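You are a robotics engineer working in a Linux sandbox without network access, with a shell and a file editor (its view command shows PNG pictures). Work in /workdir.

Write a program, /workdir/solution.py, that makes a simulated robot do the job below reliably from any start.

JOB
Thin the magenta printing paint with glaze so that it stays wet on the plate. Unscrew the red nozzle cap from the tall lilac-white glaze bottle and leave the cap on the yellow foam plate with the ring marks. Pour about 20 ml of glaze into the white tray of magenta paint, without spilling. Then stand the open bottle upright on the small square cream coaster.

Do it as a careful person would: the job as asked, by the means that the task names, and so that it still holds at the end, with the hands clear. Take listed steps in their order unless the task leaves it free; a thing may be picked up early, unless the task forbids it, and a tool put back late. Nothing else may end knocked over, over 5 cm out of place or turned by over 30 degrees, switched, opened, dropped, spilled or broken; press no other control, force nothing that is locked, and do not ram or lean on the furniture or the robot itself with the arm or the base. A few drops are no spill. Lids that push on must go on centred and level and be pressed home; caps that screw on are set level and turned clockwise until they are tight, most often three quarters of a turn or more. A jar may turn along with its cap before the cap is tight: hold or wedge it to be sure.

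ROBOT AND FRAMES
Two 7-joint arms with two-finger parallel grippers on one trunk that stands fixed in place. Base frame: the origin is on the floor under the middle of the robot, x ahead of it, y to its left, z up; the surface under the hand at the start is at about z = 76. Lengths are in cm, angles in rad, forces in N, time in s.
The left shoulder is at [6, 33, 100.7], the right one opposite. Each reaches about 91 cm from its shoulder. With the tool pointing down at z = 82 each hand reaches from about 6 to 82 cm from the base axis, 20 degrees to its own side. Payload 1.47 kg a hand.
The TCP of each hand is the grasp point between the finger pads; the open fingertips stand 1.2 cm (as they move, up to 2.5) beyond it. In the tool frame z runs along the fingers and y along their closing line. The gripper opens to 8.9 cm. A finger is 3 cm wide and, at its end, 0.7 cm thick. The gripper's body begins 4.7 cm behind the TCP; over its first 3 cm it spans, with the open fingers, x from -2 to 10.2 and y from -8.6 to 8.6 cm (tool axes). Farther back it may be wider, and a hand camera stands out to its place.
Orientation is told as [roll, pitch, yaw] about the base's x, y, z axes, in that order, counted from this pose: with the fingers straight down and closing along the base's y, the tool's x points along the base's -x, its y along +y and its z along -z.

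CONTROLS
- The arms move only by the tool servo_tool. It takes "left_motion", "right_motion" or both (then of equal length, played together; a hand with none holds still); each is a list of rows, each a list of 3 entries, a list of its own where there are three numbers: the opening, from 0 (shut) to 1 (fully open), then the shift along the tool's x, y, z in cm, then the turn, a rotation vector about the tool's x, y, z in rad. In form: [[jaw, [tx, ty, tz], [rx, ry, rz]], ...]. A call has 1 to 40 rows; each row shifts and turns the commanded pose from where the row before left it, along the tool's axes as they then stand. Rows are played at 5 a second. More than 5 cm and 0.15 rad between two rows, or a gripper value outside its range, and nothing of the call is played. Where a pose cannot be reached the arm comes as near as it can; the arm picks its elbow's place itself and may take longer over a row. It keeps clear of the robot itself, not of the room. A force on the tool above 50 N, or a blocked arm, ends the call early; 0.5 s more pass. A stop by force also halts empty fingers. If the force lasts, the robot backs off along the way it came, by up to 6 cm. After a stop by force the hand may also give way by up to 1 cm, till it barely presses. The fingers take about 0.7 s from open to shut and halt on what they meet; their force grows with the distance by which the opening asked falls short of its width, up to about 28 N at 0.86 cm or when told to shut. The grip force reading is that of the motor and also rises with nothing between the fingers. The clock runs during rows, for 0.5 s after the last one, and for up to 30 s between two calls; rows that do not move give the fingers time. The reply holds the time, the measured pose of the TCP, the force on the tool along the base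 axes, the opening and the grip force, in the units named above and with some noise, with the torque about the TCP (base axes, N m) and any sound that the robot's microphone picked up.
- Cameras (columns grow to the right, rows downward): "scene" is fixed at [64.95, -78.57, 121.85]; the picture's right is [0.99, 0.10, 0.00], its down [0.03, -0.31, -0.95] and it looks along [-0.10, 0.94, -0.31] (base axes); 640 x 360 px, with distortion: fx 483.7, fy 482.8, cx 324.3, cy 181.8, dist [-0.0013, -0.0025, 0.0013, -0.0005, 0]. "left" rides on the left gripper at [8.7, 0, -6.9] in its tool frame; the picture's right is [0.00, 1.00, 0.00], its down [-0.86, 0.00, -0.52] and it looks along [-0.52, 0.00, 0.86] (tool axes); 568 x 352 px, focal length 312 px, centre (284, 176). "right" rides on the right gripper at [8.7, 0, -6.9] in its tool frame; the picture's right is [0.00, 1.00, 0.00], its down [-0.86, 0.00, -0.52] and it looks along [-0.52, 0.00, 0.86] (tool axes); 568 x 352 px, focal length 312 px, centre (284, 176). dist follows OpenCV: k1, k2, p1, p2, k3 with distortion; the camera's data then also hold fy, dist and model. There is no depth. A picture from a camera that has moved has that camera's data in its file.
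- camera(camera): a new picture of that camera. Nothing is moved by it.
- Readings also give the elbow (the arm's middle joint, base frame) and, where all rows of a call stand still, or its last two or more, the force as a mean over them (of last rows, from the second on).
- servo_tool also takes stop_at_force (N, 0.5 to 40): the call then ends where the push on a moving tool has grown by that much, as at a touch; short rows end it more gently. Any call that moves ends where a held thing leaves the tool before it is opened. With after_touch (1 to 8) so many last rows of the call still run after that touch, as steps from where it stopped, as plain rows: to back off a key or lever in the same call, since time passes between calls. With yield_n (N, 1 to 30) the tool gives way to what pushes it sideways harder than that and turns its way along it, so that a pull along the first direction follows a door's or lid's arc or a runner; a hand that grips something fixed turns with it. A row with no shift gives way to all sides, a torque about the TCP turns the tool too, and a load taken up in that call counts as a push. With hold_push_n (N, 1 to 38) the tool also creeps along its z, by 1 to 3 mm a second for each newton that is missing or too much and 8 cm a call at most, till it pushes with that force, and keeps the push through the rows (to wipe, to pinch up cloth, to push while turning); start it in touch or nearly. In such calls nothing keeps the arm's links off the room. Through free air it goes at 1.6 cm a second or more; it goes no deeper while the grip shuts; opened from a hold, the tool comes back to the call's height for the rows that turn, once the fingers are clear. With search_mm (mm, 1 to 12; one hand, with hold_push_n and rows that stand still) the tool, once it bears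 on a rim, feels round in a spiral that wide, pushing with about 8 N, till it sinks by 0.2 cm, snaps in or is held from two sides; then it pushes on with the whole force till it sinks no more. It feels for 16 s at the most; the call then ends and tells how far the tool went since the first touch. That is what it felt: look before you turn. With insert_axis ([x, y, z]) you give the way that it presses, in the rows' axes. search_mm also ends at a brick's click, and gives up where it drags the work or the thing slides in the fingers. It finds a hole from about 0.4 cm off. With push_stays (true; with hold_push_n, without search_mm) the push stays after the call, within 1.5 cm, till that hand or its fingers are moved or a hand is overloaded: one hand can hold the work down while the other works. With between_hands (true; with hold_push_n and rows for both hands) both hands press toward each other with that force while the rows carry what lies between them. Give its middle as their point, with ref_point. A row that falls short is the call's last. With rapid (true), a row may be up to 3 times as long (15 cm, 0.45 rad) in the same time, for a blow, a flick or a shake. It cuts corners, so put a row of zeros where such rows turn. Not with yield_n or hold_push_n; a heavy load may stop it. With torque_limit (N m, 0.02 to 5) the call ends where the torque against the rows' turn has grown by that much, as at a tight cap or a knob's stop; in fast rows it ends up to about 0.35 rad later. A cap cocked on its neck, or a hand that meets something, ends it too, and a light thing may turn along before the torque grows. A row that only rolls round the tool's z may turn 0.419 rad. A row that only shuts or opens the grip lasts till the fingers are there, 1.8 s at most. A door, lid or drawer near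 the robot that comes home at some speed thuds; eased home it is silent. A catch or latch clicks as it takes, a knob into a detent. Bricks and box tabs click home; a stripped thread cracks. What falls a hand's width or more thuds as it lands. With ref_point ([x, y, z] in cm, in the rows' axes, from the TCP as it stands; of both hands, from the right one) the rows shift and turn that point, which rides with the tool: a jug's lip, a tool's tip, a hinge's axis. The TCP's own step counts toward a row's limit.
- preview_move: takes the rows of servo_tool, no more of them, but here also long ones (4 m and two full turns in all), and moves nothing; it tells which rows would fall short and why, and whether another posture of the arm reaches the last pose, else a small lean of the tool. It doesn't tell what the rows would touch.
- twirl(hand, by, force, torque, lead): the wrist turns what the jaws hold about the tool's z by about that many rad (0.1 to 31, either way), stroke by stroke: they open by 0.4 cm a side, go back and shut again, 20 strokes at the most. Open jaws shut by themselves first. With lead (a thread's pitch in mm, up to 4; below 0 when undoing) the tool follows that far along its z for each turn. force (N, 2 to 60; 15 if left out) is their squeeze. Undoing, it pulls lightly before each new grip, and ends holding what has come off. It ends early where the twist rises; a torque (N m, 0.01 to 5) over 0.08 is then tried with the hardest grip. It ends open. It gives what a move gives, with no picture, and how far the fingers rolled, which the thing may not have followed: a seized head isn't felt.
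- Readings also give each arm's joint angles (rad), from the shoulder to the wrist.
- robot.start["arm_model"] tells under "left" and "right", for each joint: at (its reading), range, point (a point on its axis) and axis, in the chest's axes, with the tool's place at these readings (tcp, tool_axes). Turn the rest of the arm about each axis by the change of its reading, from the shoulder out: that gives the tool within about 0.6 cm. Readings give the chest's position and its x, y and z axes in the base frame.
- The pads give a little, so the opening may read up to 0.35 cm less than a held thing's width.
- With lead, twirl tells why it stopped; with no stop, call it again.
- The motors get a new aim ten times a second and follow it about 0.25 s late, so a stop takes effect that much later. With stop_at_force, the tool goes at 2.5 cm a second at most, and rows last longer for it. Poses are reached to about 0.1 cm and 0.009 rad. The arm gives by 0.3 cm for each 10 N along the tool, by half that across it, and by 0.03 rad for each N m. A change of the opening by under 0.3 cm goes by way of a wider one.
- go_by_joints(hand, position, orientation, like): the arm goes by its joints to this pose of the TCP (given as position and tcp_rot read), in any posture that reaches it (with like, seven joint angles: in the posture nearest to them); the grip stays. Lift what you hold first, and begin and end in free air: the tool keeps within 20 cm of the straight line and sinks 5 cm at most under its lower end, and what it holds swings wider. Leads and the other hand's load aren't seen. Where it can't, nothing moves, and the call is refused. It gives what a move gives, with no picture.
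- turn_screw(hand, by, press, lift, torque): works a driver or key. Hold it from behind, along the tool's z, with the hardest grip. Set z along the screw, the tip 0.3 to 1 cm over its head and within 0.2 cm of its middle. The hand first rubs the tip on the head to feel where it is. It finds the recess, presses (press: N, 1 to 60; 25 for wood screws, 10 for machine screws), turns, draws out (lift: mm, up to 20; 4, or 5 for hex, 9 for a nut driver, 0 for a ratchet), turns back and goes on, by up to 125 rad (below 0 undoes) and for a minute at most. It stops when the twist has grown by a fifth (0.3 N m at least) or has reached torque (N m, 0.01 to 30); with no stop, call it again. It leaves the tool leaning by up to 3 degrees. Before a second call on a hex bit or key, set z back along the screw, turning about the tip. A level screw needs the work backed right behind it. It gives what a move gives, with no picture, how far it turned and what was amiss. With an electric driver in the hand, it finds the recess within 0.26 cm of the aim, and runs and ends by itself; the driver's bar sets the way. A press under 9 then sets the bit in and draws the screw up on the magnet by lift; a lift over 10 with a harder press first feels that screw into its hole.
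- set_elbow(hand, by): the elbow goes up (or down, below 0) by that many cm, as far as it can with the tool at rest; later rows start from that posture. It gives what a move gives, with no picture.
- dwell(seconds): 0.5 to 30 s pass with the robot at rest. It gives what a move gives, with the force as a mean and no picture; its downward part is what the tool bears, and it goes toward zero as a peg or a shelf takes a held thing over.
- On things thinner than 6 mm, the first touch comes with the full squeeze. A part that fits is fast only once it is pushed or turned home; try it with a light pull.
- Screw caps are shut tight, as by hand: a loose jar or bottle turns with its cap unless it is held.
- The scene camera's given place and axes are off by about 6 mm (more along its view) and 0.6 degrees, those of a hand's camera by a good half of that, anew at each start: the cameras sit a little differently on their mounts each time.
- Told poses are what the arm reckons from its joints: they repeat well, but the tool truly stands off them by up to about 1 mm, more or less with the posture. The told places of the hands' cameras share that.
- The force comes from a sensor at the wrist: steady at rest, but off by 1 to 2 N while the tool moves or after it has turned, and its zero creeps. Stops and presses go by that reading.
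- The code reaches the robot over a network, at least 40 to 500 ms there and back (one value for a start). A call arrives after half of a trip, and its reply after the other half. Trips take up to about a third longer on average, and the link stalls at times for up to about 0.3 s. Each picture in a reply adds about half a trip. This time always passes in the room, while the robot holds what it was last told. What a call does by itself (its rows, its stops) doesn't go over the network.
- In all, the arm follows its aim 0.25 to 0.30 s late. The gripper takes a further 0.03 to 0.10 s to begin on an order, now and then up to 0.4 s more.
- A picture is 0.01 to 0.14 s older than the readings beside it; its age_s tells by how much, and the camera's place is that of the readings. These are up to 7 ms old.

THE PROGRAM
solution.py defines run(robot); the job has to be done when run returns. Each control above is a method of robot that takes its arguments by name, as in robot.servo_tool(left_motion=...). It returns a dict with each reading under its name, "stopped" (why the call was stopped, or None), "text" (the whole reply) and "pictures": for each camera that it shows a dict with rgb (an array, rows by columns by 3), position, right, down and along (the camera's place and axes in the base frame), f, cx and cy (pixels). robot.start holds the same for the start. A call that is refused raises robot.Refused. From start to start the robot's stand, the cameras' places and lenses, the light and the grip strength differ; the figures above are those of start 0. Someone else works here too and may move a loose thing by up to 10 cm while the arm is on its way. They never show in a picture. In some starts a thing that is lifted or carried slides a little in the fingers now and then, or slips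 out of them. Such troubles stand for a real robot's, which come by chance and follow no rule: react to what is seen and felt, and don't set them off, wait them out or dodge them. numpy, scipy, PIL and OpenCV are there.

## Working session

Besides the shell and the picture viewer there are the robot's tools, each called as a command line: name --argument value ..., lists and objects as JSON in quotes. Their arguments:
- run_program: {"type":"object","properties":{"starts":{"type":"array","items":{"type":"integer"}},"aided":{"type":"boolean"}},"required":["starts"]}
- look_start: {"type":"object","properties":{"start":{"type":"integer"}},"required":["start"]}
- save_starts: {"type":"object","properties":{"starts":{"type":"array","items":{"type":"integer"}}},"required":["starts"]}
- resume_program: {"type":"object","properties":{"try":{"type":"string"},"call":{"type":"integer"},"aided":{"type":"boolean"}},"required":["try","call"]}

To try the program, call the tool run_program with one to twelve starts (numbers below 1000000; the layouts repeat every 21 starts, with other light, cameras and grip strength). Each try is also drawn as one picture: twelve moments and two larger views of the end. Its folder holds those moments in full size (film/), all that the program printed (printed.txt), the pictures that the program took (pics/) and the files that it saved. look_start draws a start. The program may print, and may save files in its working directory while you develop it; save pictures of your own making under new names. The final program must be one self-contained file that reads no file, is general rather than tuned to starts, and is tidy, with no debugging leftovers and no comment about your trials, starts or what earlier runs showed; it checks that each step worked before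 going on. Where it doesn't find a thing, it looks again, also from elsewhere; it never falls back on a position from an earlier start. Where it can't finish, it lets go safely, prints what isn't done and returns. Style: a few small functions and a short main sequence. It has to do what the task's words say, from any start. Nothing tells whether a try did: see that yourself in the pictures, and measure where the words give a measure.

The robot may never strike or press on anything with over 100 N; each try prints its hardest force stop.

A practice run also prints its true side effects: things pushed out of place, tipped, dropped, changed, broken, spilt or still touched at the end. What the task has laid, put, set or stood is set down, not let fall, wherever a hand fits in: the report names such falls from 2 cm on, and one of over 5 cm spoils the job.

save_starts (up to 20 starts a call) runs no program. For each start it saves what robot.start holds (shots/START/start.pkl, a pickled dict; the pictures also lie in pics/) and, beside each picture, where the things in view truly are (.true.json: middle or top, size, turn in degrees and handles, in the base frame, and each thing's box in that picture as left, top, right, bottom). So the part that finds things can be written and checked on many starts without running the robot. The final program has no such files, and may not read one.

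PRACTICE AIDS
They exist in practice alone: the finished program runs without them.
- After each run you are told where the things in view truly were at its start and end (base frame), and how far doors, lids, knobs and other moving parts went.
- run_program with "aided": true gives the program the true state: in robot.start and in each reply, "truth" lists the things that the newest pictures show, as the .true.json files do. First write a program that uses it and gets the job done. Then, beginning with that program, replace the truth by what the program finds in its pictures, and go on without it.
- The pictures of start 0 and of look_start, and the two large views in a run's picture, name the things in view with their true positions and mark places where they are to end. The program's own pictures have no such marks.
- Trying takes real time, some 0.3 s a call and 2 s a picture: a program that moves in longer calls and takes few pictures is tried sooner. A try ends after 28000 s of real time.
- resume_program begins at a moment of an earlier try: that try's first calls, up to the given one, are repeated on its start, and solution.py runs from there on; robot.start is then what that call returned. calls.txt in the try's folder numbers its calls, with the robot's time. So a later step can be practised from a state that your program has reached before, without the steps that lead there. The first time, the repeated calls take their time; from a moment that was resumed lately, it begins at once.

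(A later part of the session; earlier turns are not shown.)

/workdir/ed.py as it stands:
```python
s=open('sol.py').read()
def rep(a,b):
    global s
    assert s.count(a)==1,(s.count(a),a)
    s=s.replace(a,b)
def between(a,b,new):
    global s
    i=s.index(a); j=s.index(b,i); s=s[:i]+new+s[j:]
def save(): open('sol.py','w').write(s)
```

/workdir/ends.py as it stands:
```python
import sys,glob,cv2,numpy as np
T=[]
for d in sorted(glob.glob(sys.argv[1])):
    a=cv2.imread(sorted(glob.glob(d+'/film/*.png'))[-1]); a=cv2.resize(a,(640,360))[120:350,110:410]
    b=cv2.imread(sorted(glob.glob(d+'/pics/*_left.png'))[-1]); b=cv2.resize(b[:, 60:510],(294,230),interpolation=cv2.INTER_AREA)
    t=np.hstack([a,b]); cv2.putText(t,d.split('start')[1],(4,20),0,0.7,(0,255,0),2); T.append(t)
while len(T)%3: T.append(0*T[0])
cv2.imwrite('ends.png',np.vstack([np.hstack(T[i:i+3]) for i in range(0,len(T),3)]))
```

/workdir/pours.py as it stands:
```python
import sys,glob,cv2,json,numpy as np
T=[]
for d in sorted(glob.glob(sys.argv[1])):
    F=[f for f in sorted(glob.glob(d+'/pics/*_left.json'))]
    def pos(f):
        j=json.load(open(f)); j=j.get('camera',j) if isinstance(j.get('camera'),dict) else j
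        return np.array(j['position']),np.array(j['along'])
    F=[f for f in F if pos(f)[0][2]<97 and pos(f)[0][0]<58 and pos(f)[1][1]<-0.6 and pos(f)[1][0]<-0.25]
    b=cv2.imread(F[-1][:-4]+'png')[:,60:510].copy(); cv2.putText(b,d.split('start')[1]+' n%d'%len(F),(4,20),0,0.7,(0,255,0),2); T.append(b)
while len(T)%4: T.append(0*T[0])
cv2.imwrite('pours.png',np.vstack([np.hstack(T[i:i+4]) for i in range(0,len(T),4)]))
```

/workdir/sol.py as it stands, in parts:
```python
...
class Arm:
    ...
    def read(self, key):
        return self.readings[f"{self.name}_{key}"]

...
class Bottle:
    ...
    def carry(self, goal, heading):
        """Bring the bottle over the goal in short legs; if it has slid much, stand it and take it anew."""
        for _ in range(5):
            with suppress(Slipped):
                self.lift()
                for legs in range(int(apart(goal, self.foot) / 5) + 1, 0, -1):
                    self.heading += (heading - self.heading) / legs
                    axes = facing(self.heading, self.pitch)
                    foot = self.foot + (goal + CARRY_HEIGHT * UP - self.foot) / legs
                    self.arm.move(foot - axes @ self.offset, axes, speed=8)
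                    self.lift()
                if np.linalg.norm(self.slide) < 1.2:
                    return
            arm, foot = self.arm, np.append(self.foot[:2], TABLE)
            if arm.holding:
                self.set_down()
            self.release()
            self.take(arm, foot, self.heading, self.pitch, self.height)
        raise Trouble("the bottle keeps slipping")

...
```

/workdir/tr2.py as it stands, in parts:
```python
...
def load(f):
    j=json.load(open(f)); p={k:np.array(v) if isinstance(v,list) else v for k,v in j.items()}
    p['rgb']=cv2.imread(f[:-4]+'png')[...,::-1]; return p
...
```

View /workdir/hp.png

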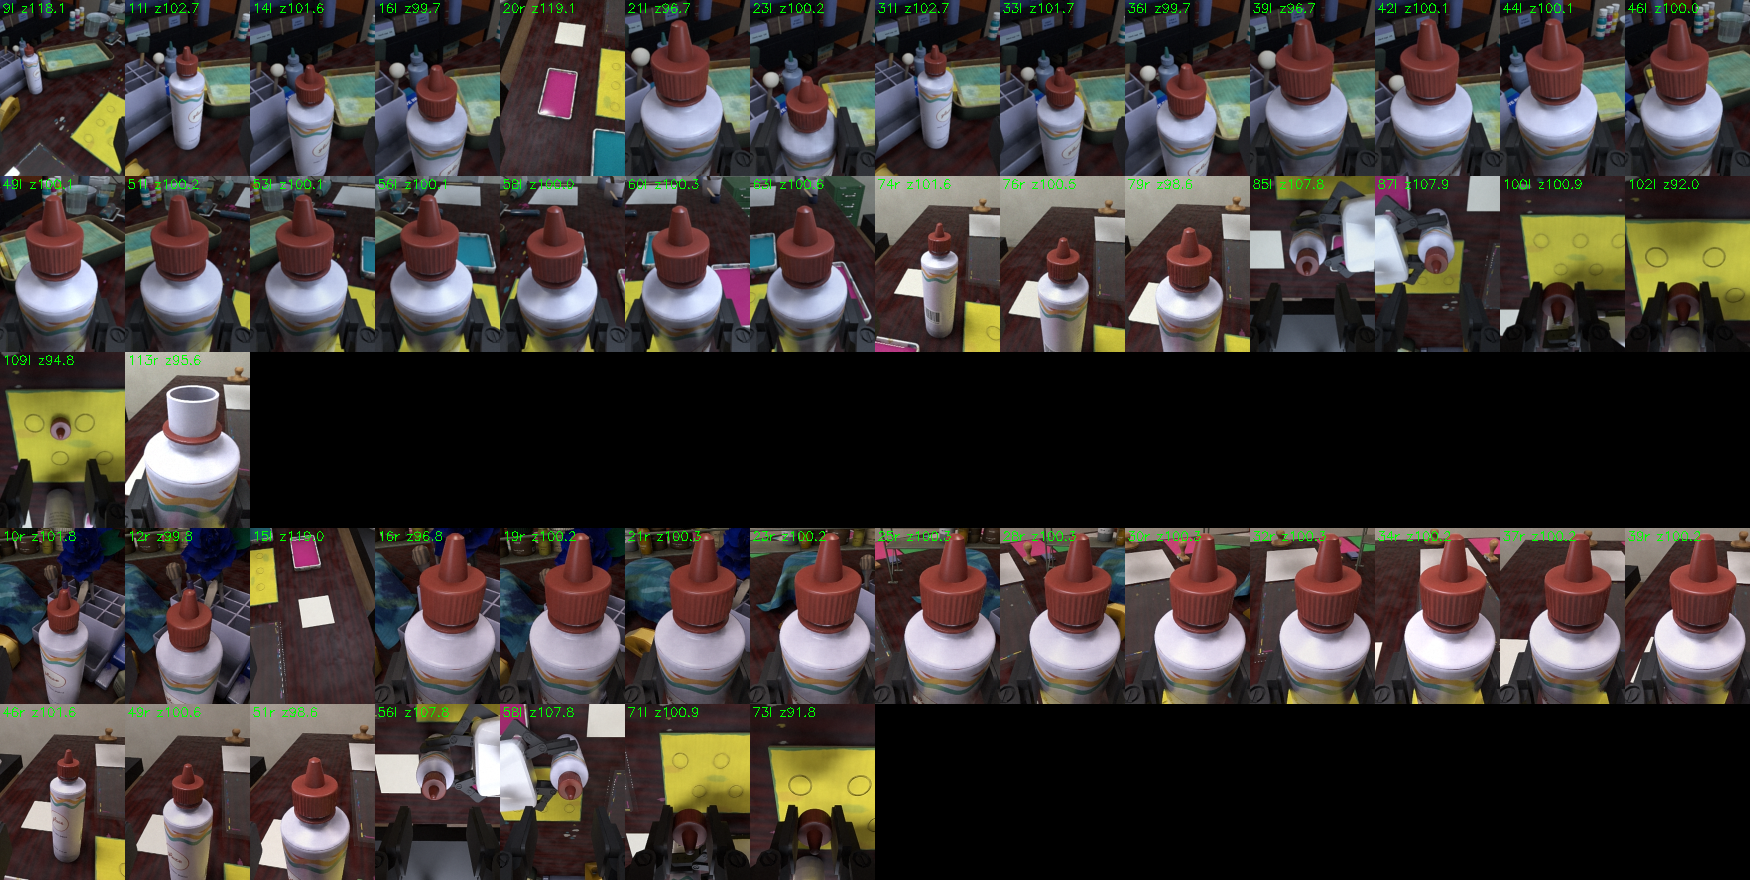

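run_program --starts '[84,85,86,4203,7004,9500,42006,71413,199999,420009,765432,888881]' --aided false

```text
start 84: the program ran to its end; ended at 184 s after 144 calls; force stops 0; side effects: none; picture: runs/023_start84/film.png
truly, at the start (base frame, cm): glaze bottle middle [87.7, 3.3, 84.7], turned -86.0 degrees; paint tray middle [40.0, -8.0, 77.0], turned -90.0 degrees; blank pulpboard coaster middle [40.0, 15.0, 76.1], turned -90.0 degrees; paint tray middle [55.5, -23.5, 77.0], turned -88.0 degrees
truly, at the end (base frame, cm): glaze bottle middle [40.5, 15.2, 85.0], turned -145.0 degrees; paint tray middle [40.0, -8.0, 77.0], turned -90.0 degrees; blank pulpboard coaster middle [40.0, 15.0, 76.1], turned -90.0 degrees; craft foam plate middle [58.6, -1.2, 76.3], turned -90.0 degrees; nozzle cap middle [61.8, 3.4, 78.2], turned 35.0 degrees; paint tray middle [55.5, -23.5, 77.0], turned -88.0 degrees; gel printing plate middle [61.7, 29.5, 76.6], turned -90.0 degrees
Poured about 21 ml.

start 85: the program ran to its end; ended at 174 s after 139 calls; force stops 0; side effects: none; picture: runs/023_start85/film.png
truly, at the start (base frame, cm): glaze bottle middle [87.7, -6.7, 84.7], turned -86.0 degrees; paint tray middle [40.0, -18.0, 77.0], turned -90.0 degrees; blank pulpboard coaster middle [40.0, 5.0, 76.1], turned -90.0 degrees; paint tray middle [55.5, -33.5, 77.0], turned -88.0 degrees; craft foam plate middle [58.6, -11.2, 76.3], turned -90.0 degrees
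truly, at the end (base frame, cm): glaze bottle middle [40.3, 5.0, 85.0], turned -32.0 degrees; paint tray middle [40.0, -18.0, 77.0], turned -90.0 degrees; blank pulpboard coaster middle [40.0, 5.0, 76.1], turned -90.0 degrees; craft foam plate middle [58.6, -11.2, 76.3], turned -90.0 degrees; nozzle cap middle [61.6, -4.2, 78.2], turned 153.0 degrees; paint tray middle [55.5, -33.5, 77.0], turned -88.0 degrees; gel printing plate middle [61.7, 19.5, 76.6], turned -90.0 degrees; paper sheet middle [62.2, 49.5, 76.0], its own corners [[51.2, 63.2, 76.0], [51.7, 35.4, 76.0], [73.2, 35.7, 76.0], [72.8, 63.6, 76.0]], 100% lying open
Poured about 22 ml.

start 86: the program ran to its end; ended at 216 s after 158 calls; force stops 0; side effects: none; picture: runs/023_start86/film.png
truly, at the start (base frame, cm): glaze bottle middle [87.7, -1.7, 84.7], turned -86.0 degrees; paint tray middle [40.0, -13.0, 77.0], turned -90.0 degrees; blank pulpboard coaster middle [40.0, 10.0, 76.1], turned -90.0 degrees; craft foam plate middle [58.6, -6.2, 76.3], turned -90.0 degrees; paint tray middle [55.5, -28.5, 77.0], turned -88.0 degrees; gel printing plate middle [61.7, 24.5, 76.6], turned -90.0 degrees
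truly, at the end (base frame, cm): glaze bottle middle [40.3, 10.1, 85.0], turned -35.0 degrees; paint tray middle [40.0, -13.0, 77.0], turned -90.0 degrees; blank pulpboard coaster middle [40.0, 10.0, 76.1], turned -90.0 degrees; craft foam plate middle [58.6, -6.2, 76.3], turned -90.0 degrees; nozzle cap middle [61.5, -1.5, 78.2], turned 154.0 degrees; paint tray middle [55.5, -28.5, 77.0], turned -88.0 degrees; gel printing plate middle [61.7, 24.5, 76.6], turned -90.0 degrees
Poured about 20 ml.

start 4203: the program ran to its end; ended at 206 s after 144 calls; force stops 0; side effects: none; picture: runs/023_start4203/film.png
truly, at the start (base frame, cm): glaze bottle middle [87.7, 3.3, 84.7], turned -86.0 degrees; paint tray middle [40.0, -8.0, 77.0], turned -90.0 degrees; blank pulpboard coaster middle [40.0, 15.0, 76.1], turned -90.0 degrees; paint tray middle [55.5, -23.5, 77.0], turned -88.0 degrees; craft foam plate middle [58.6, -1.2, 76.3], turned -90.0 degrees
truly, at the end (base frame, cm): glaze bottle middle [40.6, 14.9, 85.0], turned -144.0 degrees; paint tray middle [40.0, -8.0, 77.0], turned -90.0 degrees; blank pulpboard coaster middle [40.0, 15.0, 76.1], turned -90.0 degrees; craft foam plate middle [58.6, -1.2, 76.3], turned -90.0 degrees; nozzle cap middle [61.3, 4.4, 78.2], turned 35.0 degrees; paint tray middle [55.5, -23.5, 77.0], turned -88.0 degrees; gel printing plate middle [61.7, 29.5, 76.6], turned -90.0 degrees
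truly, parts that move: brayer roller turns from 0 (shut) to 360 (open) degrees: 0 at the start, 0 to 0 on the way, 0 at the end
Poured about 23 ml.

start 7004: the program ran to its end; ended at 156 s after 141 calls; force stops 0; side effects: none; picture: runs/023_start7004/film.png
truly, at the start (base frame, cm): glaze bottle middle [87.7, -1.7, 84.7], turned -86.0 degrees; paint tray middle [40.0, -13.0, 77.0], turned -90.0 degrees; blank pulpboard coaster middle [40.0, 10.0, 76.1], turned -90.0 degrees; paint tray middle [55.5, -28.5, 77.0], turned -88.0 degrees; craft foam plate middle [58.6, -6.2, 76.3], turned -90.0 degrees
truly, at the end (base frame, cm): glaze bottle middle [40.2, 10.8, 85.0], turned -31.0 degrees; paint tray middle [40.0, -13.0, 77.0], turned -90.0 degrees; blank pulpboard coaster middle [40.0, 10.0, 76.1], turned -90.0 degrees; craft foam plate middle [58.6, -6.2, 76.3], turned -90.0 degrees; nozzle cap middle [61.3, 0.0, 78.2], turned 149.0 degrees; paint tray middle [55.5, -28.5, 77.0], turned -88.0 degrees; gel printing plate middle [61.7, 24.5, 76.6], turned -90.0 degrees
Poured about 20 ml.

start 9500: the program ran to its end; ended at 221 s after 169 calls; force stops 0; side effects: none; picture: runs/023_start9500/film.png
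truly, at the start (base frame, cm): glaze bottle middle [87.7, -1.7, 84.7], turned -86.0 degrees; paint tray middle [40.0, -13.0, 77.0], turned -90.0 degrees; blank pulpboard coaster middle [40.0, 10.0, 76.1], turned -90.0 degrees; craft foam plate middle [58.6, -6.2, 76.3], turned -90.0 degrees; paint tray middle [55.5, -28.5, 77.0], turned -88.0 degrees; gel printing plate middle [61.7, 24.5, 76.6], turned -90.0 degrees
truly, at the end (base frame, cm): glaze bottle middle [39.3, 10.6, 85.0], turned -35.0 degrees; paint tray middle [40.0, -13.0, 77.0], turned -90.0 degrees; blank pulpboard coaster middle [40.0, 10.0, 76.1], turned -90.0 degrees; craft foam plate middle [58.6, -6.2, 76.3], turned -90.0 degrees; nozzle cap middle [62.0, -3.3, 78.2], turned 154.0 degrees; paint tray middle [55.5, -28.5, 77.0], turned -88.0 degrees; gel printing plate middle [61.7, 24.5, 76.6], turned -90.0 degrees
Poured about 19 ml.

start 42006: the program ran to its end; ended at 167 s after 140 calls; force stops 0; side effects: none; picture: runs/023_start42006/film.png
truly, at the start (base frame, cm): glaze bottle middle [87.7, 3.3, 84.7], turned -86.0 degrees; paint tray middle [40.0, -8.0, 77.0], turned -90.0 degrees; blank pulpboard coaster middle [40.0, 15.0, 76.1], turned -90.0 degrees; gel printing plate middle [61.7, 29.5, 76.6], turned -90.0 degrees; craft foam plate middle [58.6, -1.2, 76.3], turned -90.0 degrees
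truly, at the end (base frame, cm): glaze bottle middle [39.6, 15.0, 85.0], turned -144.0 degrees; paint tray middle [40.0, -8.0, 77.0], turned -90.0 degrees; blank pulpboard coaster middle [40.0, 15.0, 76.1], turned -90.0 degrees; craft foam plate middle [58.6, -1.2, 76.3], turned -90.0 degrees; nozzle cap middle [61.9, 0.4, 78.2], turned 36.0 degrees; paint tray middle [55.5, -23.5, 77.0], turned -88.0 degrees; gel printing plate middle [61.7, 29.5, 76.6], turned -90.0 degrees
truly, parts that move: brayer roller turns from 0 (shut) to 360 (open) degrees: 0 at the start, 0 to 0 on the way, 0 at the end
Poured about 21 ml.

start 71413: the program ran to its end; ended at 184 s after 143 calls; force stops 0; side effects: none; picture: runs/023_start71413/film.png
truly, at the start (base frame, cm): glaze bottle middle [87.7, -1.7, 84.7], turned -86.0 degrees; paint tray middle [40.0, -13.0, 77.0], turned -90.0 degrees; blank pulpboard coaster middle [40.0, 10.0, 76.1], turned -90.0 degrees; gel printing plate middle [61.7, 24.5, 76.6], turned -90.0 degrees; craft foam plate middle [58.6, -6.2, 76.3], turned -90.0 degrees; paint tray middle [55.5, -28.5, 77.0], turned -88.0 degrees
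truly, at the end (base frame, cm): glaze bottle middle [39.8, 10.0, 85.0], turned -31.0 degrees; paint tray middle [40.0, -13.0, 77.0], turned -90.0 degrees; blank pulpboard coaster middle [40.0, 10.0, 76.1], turned -90.0 degrees; craft foam plate middle [58.6, -6.2, 76.3], turned -90.0 degrees; nozzle cap middle [61.5, 0.0, 78.2], turned 150.0 degrees; paint tray middle [55.5, -28.5, 77.0], turned -88.0 degrees; gel printing plate middle [61.7, 24.5, 76.6], turned -90.0 degrees
Poured about 23 ml.

start 199999: the program ran to its end; ended at 168 s after 137 calls; force stops 0; side effects: none; picture: runs/023_start199999/film.png
truly, at the start (base frame, cm): glaze bottle middle [87.7, -1.7, 84.7], turned -86.0 degrees; paint tray middle [40.0, -13.0, 77.0], turned -90.0 degrees; blank pulpboard coaster middle [40.0, 10.0, 76.1], turned -90.0 degrees; paint tray middle [55.5, -28.5, 77.0], turned -88.0 degrees; craft foam plate middle [58.6, -6.2, 76.3], turned -90.0 degrees; gel printing plate middle [61.7, 24.5, 76.6], turned -90.0 degrees
truly, at the end (base frame, cm): glaze bottle middle [40.3, 10.2, 85.0], turned -31.0 degrees; paint tray middle [40.0, -13.0, 77.0], turned -90.0 degrees; blank pulpboard coaster middle [40.0, 10.0, 76.1], turned -90.0 degrees; craft foam plate middle [58.6, -6.2, 76.3], turned -90.0 degrees; nozzle cap middle [61.7, -1.2, 78.2], turned 149.0 degrees; paint tray middle [55.5, -28.5, 77.0], turned -88.0 degrees; gel printing plate middle [61.7, 24.5, 76.6], turned -90.0 degrees
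Poured about 19 ml.

start 420009: the program ran to its end; ended at 199 s after 150 calls; force stops 0; side effects: none; picture: runs/023_start420009/film.png
truly, at the start (base frame, cm): glaze bottle middle [87.7, -6.7, 84.7], turned -86.0 degrees; paint tray middle [40.0, -18.0, 77.0], turned -90.0 degrees; blank pulpboard coaster middle [40.0, 5.0, 76.1], turned -90.0 degrees; paint tray middle [55.5, -33.5, 77.0], turned -88.0 degrees; craft foam plate middle [58.6, -11.2, 76.3], turned -90.0 degrees
truly, at the end (base frame, cm): glaze bottle middle [40.5, 4.6, 85.0], turned -35.0 degrees; paint tray middle [40.0, -18.0, 77.0], turned -90.0 degrees; blank pulpboard coaster middle [40.0, 5.0, 76.1], turned -90.0 degrees; craft foam plate middle [58.6, -11.2, 76.3], turned -90.0 degrees; nozzle cap middle [62.0, -7.7, 78.2], turned 154.0 degrees; paint tray middle [55.5, -33.5, 77.0], turned -88.0 degrees; gel printing plate middle [61.7, 19.5, 76.6], turned -90.0 degrees; paper sheet middle [62.2, 49.5, 76.0], its own corners [[51.2, 63.2, 76.0], [51.7, 35.4, 76.0], [73.2, 35.7, 76.0], [72.8, 63.6, 76.0]], 100% lying open
truly, parts that move: tape roll turns from 0 (shut) to 360 (open) degrees: -0 at the start, -0 to -0 on the way, -0 at the end
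Poured about 19 ml.

start 765432: the program ran to its end; ended at 238 s after 204 calls; force stops 0; side effects: none; picture: runs/023_start765432/film.png
truly, at the start (base frame, cm): glaze bottle middle [87.7, 3.3, 84.7], turned -86.0 degrees; paint tray middle [40.0, -8.0, 77.0], turned -90.0 degrees; blank pulpboard coaster middle [40.0, 15.0, 76.1], turned -90.0 degrees; gel printing plate middle [61.7, 29.5, 76.6], turned -90.0 degrees; craft foam plate middle [58.6, -1.2, 76.3], turned -90.0 degrees; paint tray middle [55.5, -23.5, 77.0], turned -88.0 degrees
truly, at the end (base frame, cm): glaze bottle middle [39.9, 14.9, 85.0], turned -155.0 degrees; paint tray middle [40.0, -8.0, 77.0], turned -90.0 degrees; blank pulpboard coaster middle [40.0, 15.0, 76.1], turned -90.0 degrees; craft foam plate middle [58.6, -1.2, 76.3], turned -90.0 degrees; nozzle cap middle [61.7, -0.4, 78.2], turned 26.0 degrees; paint tray middle [55.5, -23.5, 77.0], turned -88.0 degrees; gel printing plate middle [61.7, 29.5, 76.6], turned -90.0 degrees
Poured about 20 ml.

start 888881: the program ran to its end; ended at 147 s after 137 calls; force stops 0; side effects: none; picture: runs/023_start888881/film.png
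truly, at the start (base frame, cm): glaze bottle middle [87.7, -1.7, 84.7], turned -86.0 degrees; paint tray middle [40.0, -13.0, 77.0], turned -90.0 degrees; blank pulpboard coaster middle [40.0, 10.0, 76.1], turned -90.0 degrees; craft foam plate middle [58.6, -6.2, 76.3], turned -90.0 degrees; paint tray middle [55.5, -28.5, 77.0], turned -88.0 degrees
truly, at the end (base frame, cm): glaze bottle middle [40.1, 9.8, 85.0], turned -31.0 degrees; paint tray middle [40.0, -13.0, 77.0], turned -90.0 degrees; blank pulpboard coaster middle [40.0, 10.0, 76.1], turned -90.0 degrees; craft foam plate middle [58.6, -6.2, 76.3], turned -90.0 degrees; nozzle cap middle [61.6, 0.0, 78.2], turned 149.0 degrees; paint tray middle [55.5, -28.5, 77.0], turned -88.0 degrees; gel printing plate middle [61.7, 24.5, 76.6], turned -90.0 degrees
Poured about 20 ml.
```

```bash
cd /workdir && python3 ends.py 'runs/023_*'; python3 pours.py 'runs/023_*'; cat > slides.py <<'E'
import sys,glob,json,cv2,numpy as np
# per try: the holding hand's pictures; L = a look while closing in, numbers = row of the lower edge of the red cap/ring
for d in sorted(glob.glob(sys.argv[1])):
    out=[]
    for f in sorted(glob.glob(d+'/pics/*.png'))[3:]:
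        j=json.load(open(f[:-3]+'json'))
        if not(-0.72<j['along'][2]<-0.5 and abs(j['right'][2])<0.1 and j['position'][2]<104): continue
        a=cv2.GaussianBlur(cv2.imread(f),(0,0),1.5).astype(int)[:300,200:370]
        m=((a[...,2]-np.maximum(a[...,0],a[...,1])-abs(a[...,0]-a[...,1])>30)&(a[...,2]>85)).astype(np.uint8)
        n,l,s,c=cv2.connectedComponentsWithStats(m)
        if n<2: continue
        k=1+s[1:,4].argmax()
        if s[k,2]>25: out.append('%s%s:%d'%(f.split('/')[-1][:3].lstrip('0'),f.split('_')[-1][0],s[k,2]))
    print(d.split('start')[1],' '.join(out))
E
python3 slides.py 'runs/023_*'
```

```text
199999 7r:49 10r:67 12r:97 17r:145 19r:145 21r:145 24r:145 26r:145 28r:159 31r:146 33r:157 35r:146 38r:147 40r:147 48r:48 50r:68 52r:94 86r:113 89r:114 91r:114 146r:113 148r:113 150r:114 153r:113 160r:47
420009 7r:46 10r:62 12r:84 17r:122 19r:93 27r:45 29r:62 31r:83 35r:121 38r:121 40r:120 42r:122 45r:122 47r:143 49r:127 52r:121 54r:122 56r:119 59r:119 67r:45 69r:61 71r:87 106r:116 109r:115 111r:112 118l:30 154l:32 163r:112 165r:111 168r:113 170r:112 177r:45
42006 11l:45 13l:61 15l:87 20l:127 22l:129 25l:129 27l:127 29l:127 32l:128 34l:127 36l:128 39l:129 41l:130 43l:130 53r:45 56r:64 58r:93 92r:114 95r:114 97r:114 149r:114 151r:116 153r:114 156r:115 163r:45
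4203 11l:45 14l:58 16l:84 21l:118 23l:118 26l:119 28l:119 30l:116 33l:117 35l:118 37l:118 40l:120 42l:119 44l:120 55r:48 57r:63 59r:88 95r:106 97r:106 99r:106 107l:68 110l:47 113l:45 116l:76 120l:47 123l:76 126l:76 130l:75 132l:74 134l:76 136l:76 138l:76 140l:58 143l:77 145l:77 147l:57 156r:106 159r:107 161r:106 163r:106 170r:44
7004 7r:50 10r:68 12r:94 16r:137 19r:136 21r:137 24r:137 26r:136 28r:137 31r:138 33r:137 35r:137 38r:137 40r:138 48r:47 50r:72 52r:95 87r:111 89r:111 91r:109 149r:109 152r:110 154r:109 156r:108 163r:46
71413 7r:46 10r:62 12r:86 17r:126 19r:126 21r:126 24r:126 26r:126 28r:158 31r:127 33r:138 35r:127 38r:128 40r:128 48r:46 50r:64 53r:90 88r:108 90r:108 92r:108 153r:108 156r:108 158r:107 160r:109 167r:46
765432 11l:47 13l:64 15l:97 20l:142 22l:144 25l:142 27l:142 29l:143 32l:142 34l:143 36l:143 39l:143 41l:141 43l:142 53r:46 56r:62 58r:87 92r:117 95r:91 102r:43 104r:50 106r:77 110r:110 112r:85 119r:43 121r:56 123r:78 127r:107 129r:77 136r:43 138r:46 140r:78 144r:108 146r:108 148r:108 201r:103 203r:103 205r:103 207r:103 214r:40 216r:59 218r:81 222r:113 224r:112 226r:112 233r:45
84 11l:46 13l:65 15l:93 20l:140 22l:140 25l:140 27l:140 29l:139 32l:140 34l:141 36l:141 39l:141 41l:141 43l:141 54r:50 56r:65 58r:92 94r:126 96r:126 98r:124 155r:126 157r:127 159r:127 161r:126 168r:46
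85 7r:46 10r:61 12r:86 17r:121 19r:121 21r:121 24r:122 26r:121 28r:123 31r:122 33r:122 35r:122 38r:123 40r:124 48r:44 50r:62 52r:86 87r:111 89r:110 91r:109 148r:111 150r:112 152r:110 155r:112 162r:47
86 7r:44 10r:60 12r:80 17r:114 19r:115 22r:114 24r:113 27r:113 29r:114 31r:113 34r:114 36r:115 38r:114 41r:115 49r:43 51r:61 54r:82 89r:100 91r:98 93r:99 95r:98 153r:92 155r:93 157r:92 160r:93 169r:55 171r:74 174r:104 177r:103 179r:103 186r:45
888881 7r:47 9r:64 12r:86 16r:124 18r:122 21r:123 23r:124 25r:124 28r:133 30r:124 32r:124 34r:125 37r:126 39r:125 47r:46 49r:62 51r:88 85r:104 88r:103 90r:103 144r:105 147r:103 149r:104 151r:101 158r:45
9500 7r:46 10r:62 12r:92 17r:130 19r:98 27r:45 29r:62 31r:88 35r:134 38r:99 45r:46 48r:62 50r:88 54r:133 56r:133 58r:133 61r:133 63r:134 65r:135 68r:135 70r:147 73r:135 75r:131 77r:131 80r:130 88r:44 90r:63 92r:90 126r:108 128r:109 130r:106 137l:31 153l:28 156l:37 162l:28 172l:27 175l:29 184r:109 186r:110 188r:110 190r:111 197r:43
```

View /workdir/pours.png

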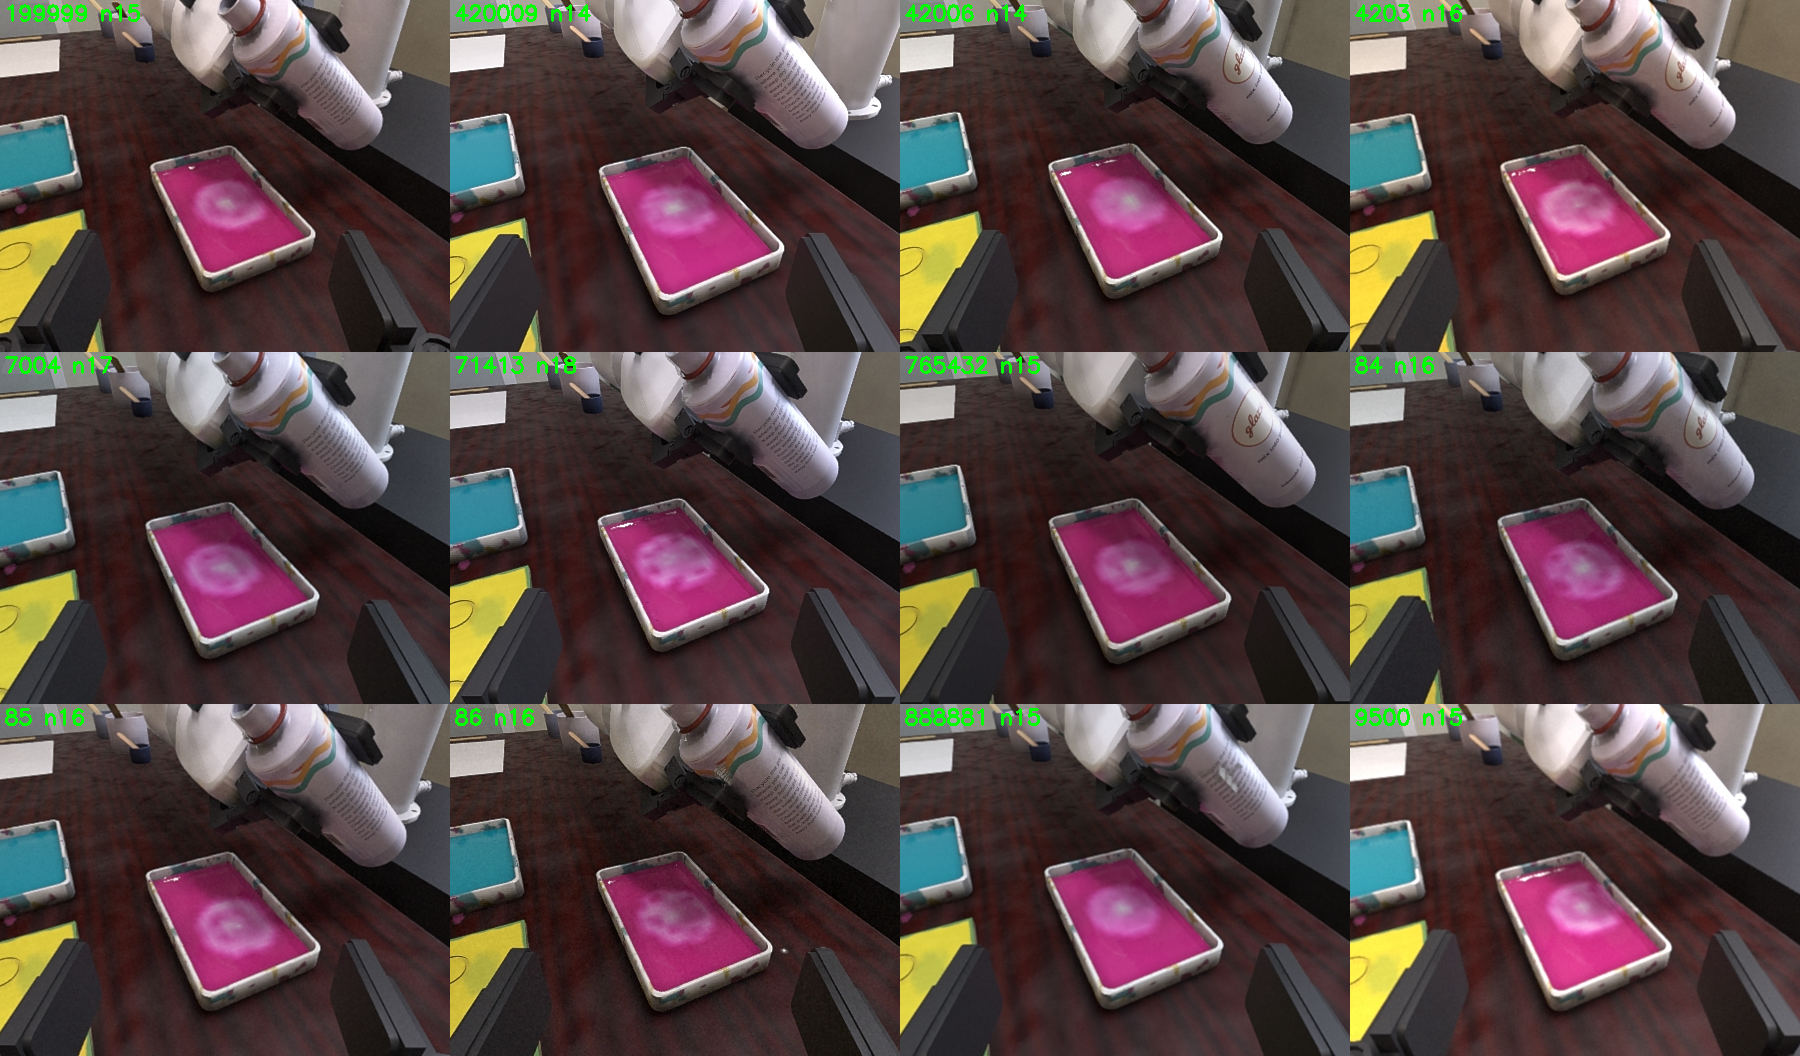

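View /workdir/ends.png

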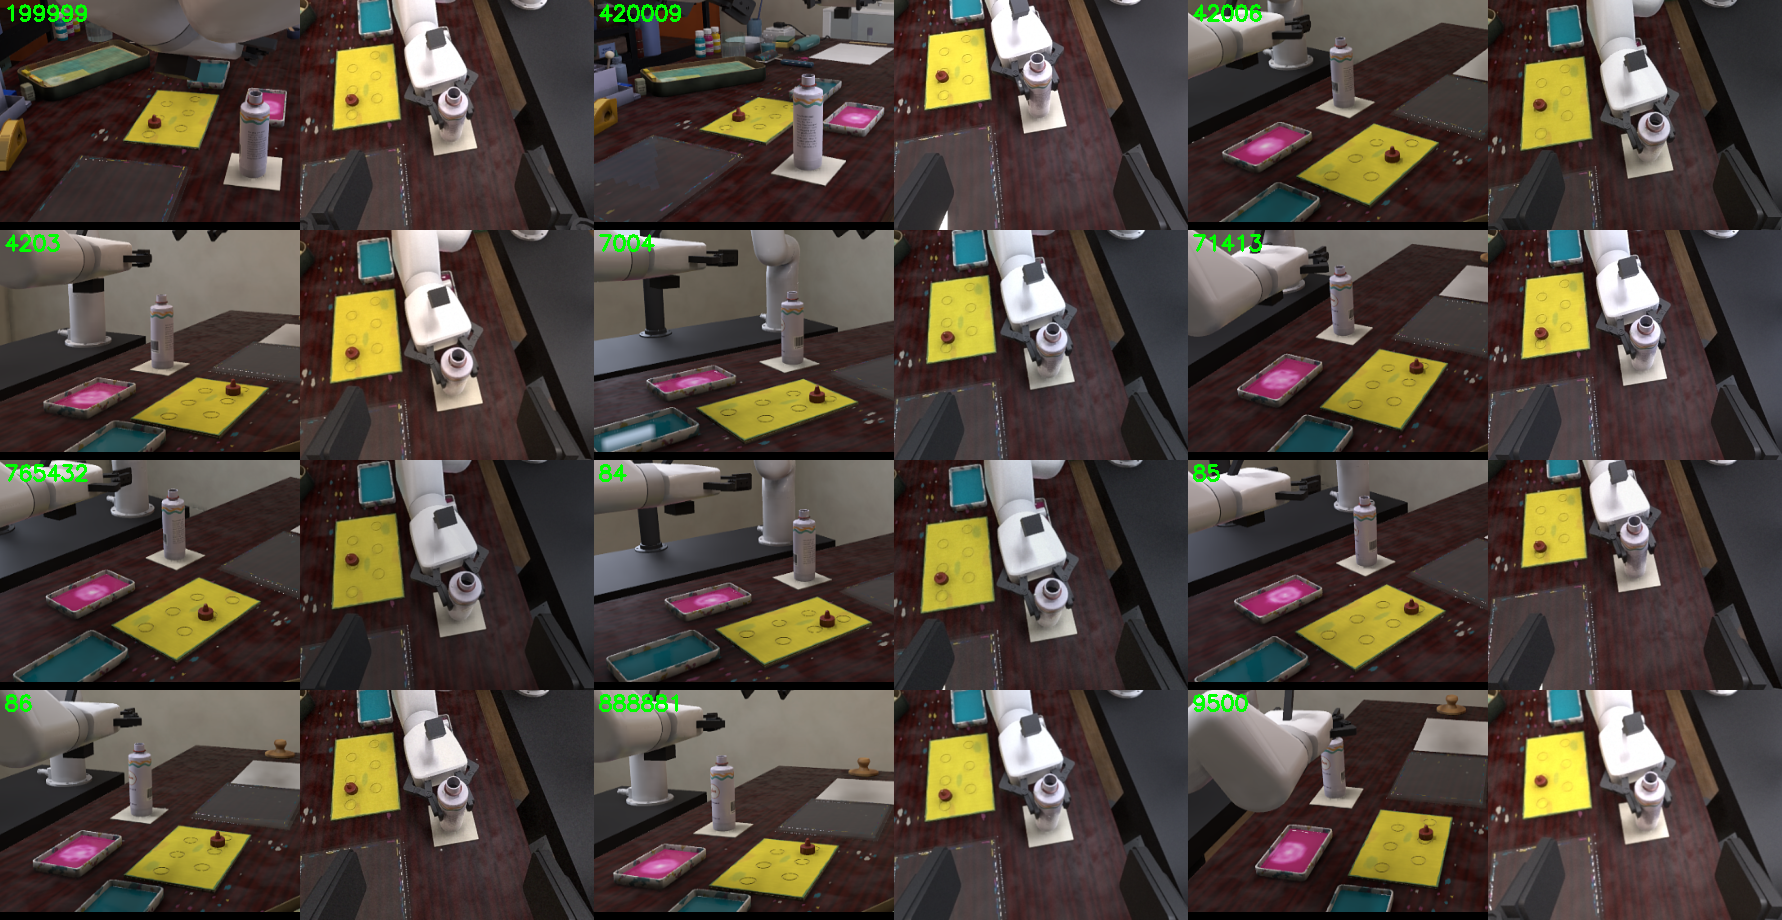

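```bash
cd /workdir && cp sol.py sol_v4.py && python3 - <<'E'
from ed import *
rep("""stand it and take it anew.\"\"\"
        for _ in range(5):""","""stand it and take it anew.\"\"\"
        for _ in range(8):""")
save()
E
cp sol.py solution.py; python3 -c "import solution"; diff sol_v4.py solution.py; grep -n "#" solution.py; grep -n "print(" solution.py
python3 - <<'E'
import ast,re
s=open('/workdir/solution.py').read()
names=[n.name for n in ast.walk(ast.parse(s)) if isinstance(n,(ast.FunctionDef,ast.ClassDef))]+re.findall(r'^([A-Z_]+) =',s,re.M)
print('unused:',[n for n in names if len(re.findall(r'\b'+n+r'\b',s))<2])
E
```

```text
415c415
<         for _ in range(5):
---
>         for _ in range(8):
17:# The bottle's parts as cylinders: radius, then lower and upper end above its foot.
26:HAND_ROOM = 9.5  # least distance of a hand that points down from the standing bottle
29:AFTERFLOW_ML = 1.5  # what still comes while the bottle is tilted back
30:PATCH_DEPTH = 0.72  # ml of glaze for each cm2 of the pale patch that it makes in the paint
41:# ---------------------------------------------------------------- moving
184:# ---------------------------------------------------------------- seeing
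342:# ---------------------------------------------------------------- handling the bottle
476:# ---------------------------------------------------------------- the job
512:        # Two views from opposite sides cancel the error of the camera's mount.
655:    print(f"Poured about {glaze_poured(before, paint_map(left.look(), bottle.target)):.0f} ml.")
708:            print(f"While letting go: {reason}.")
726:        print(f"Stopped: {reason}. Not done: {'; '.join(to_do)}.")
unused: ['run']
```

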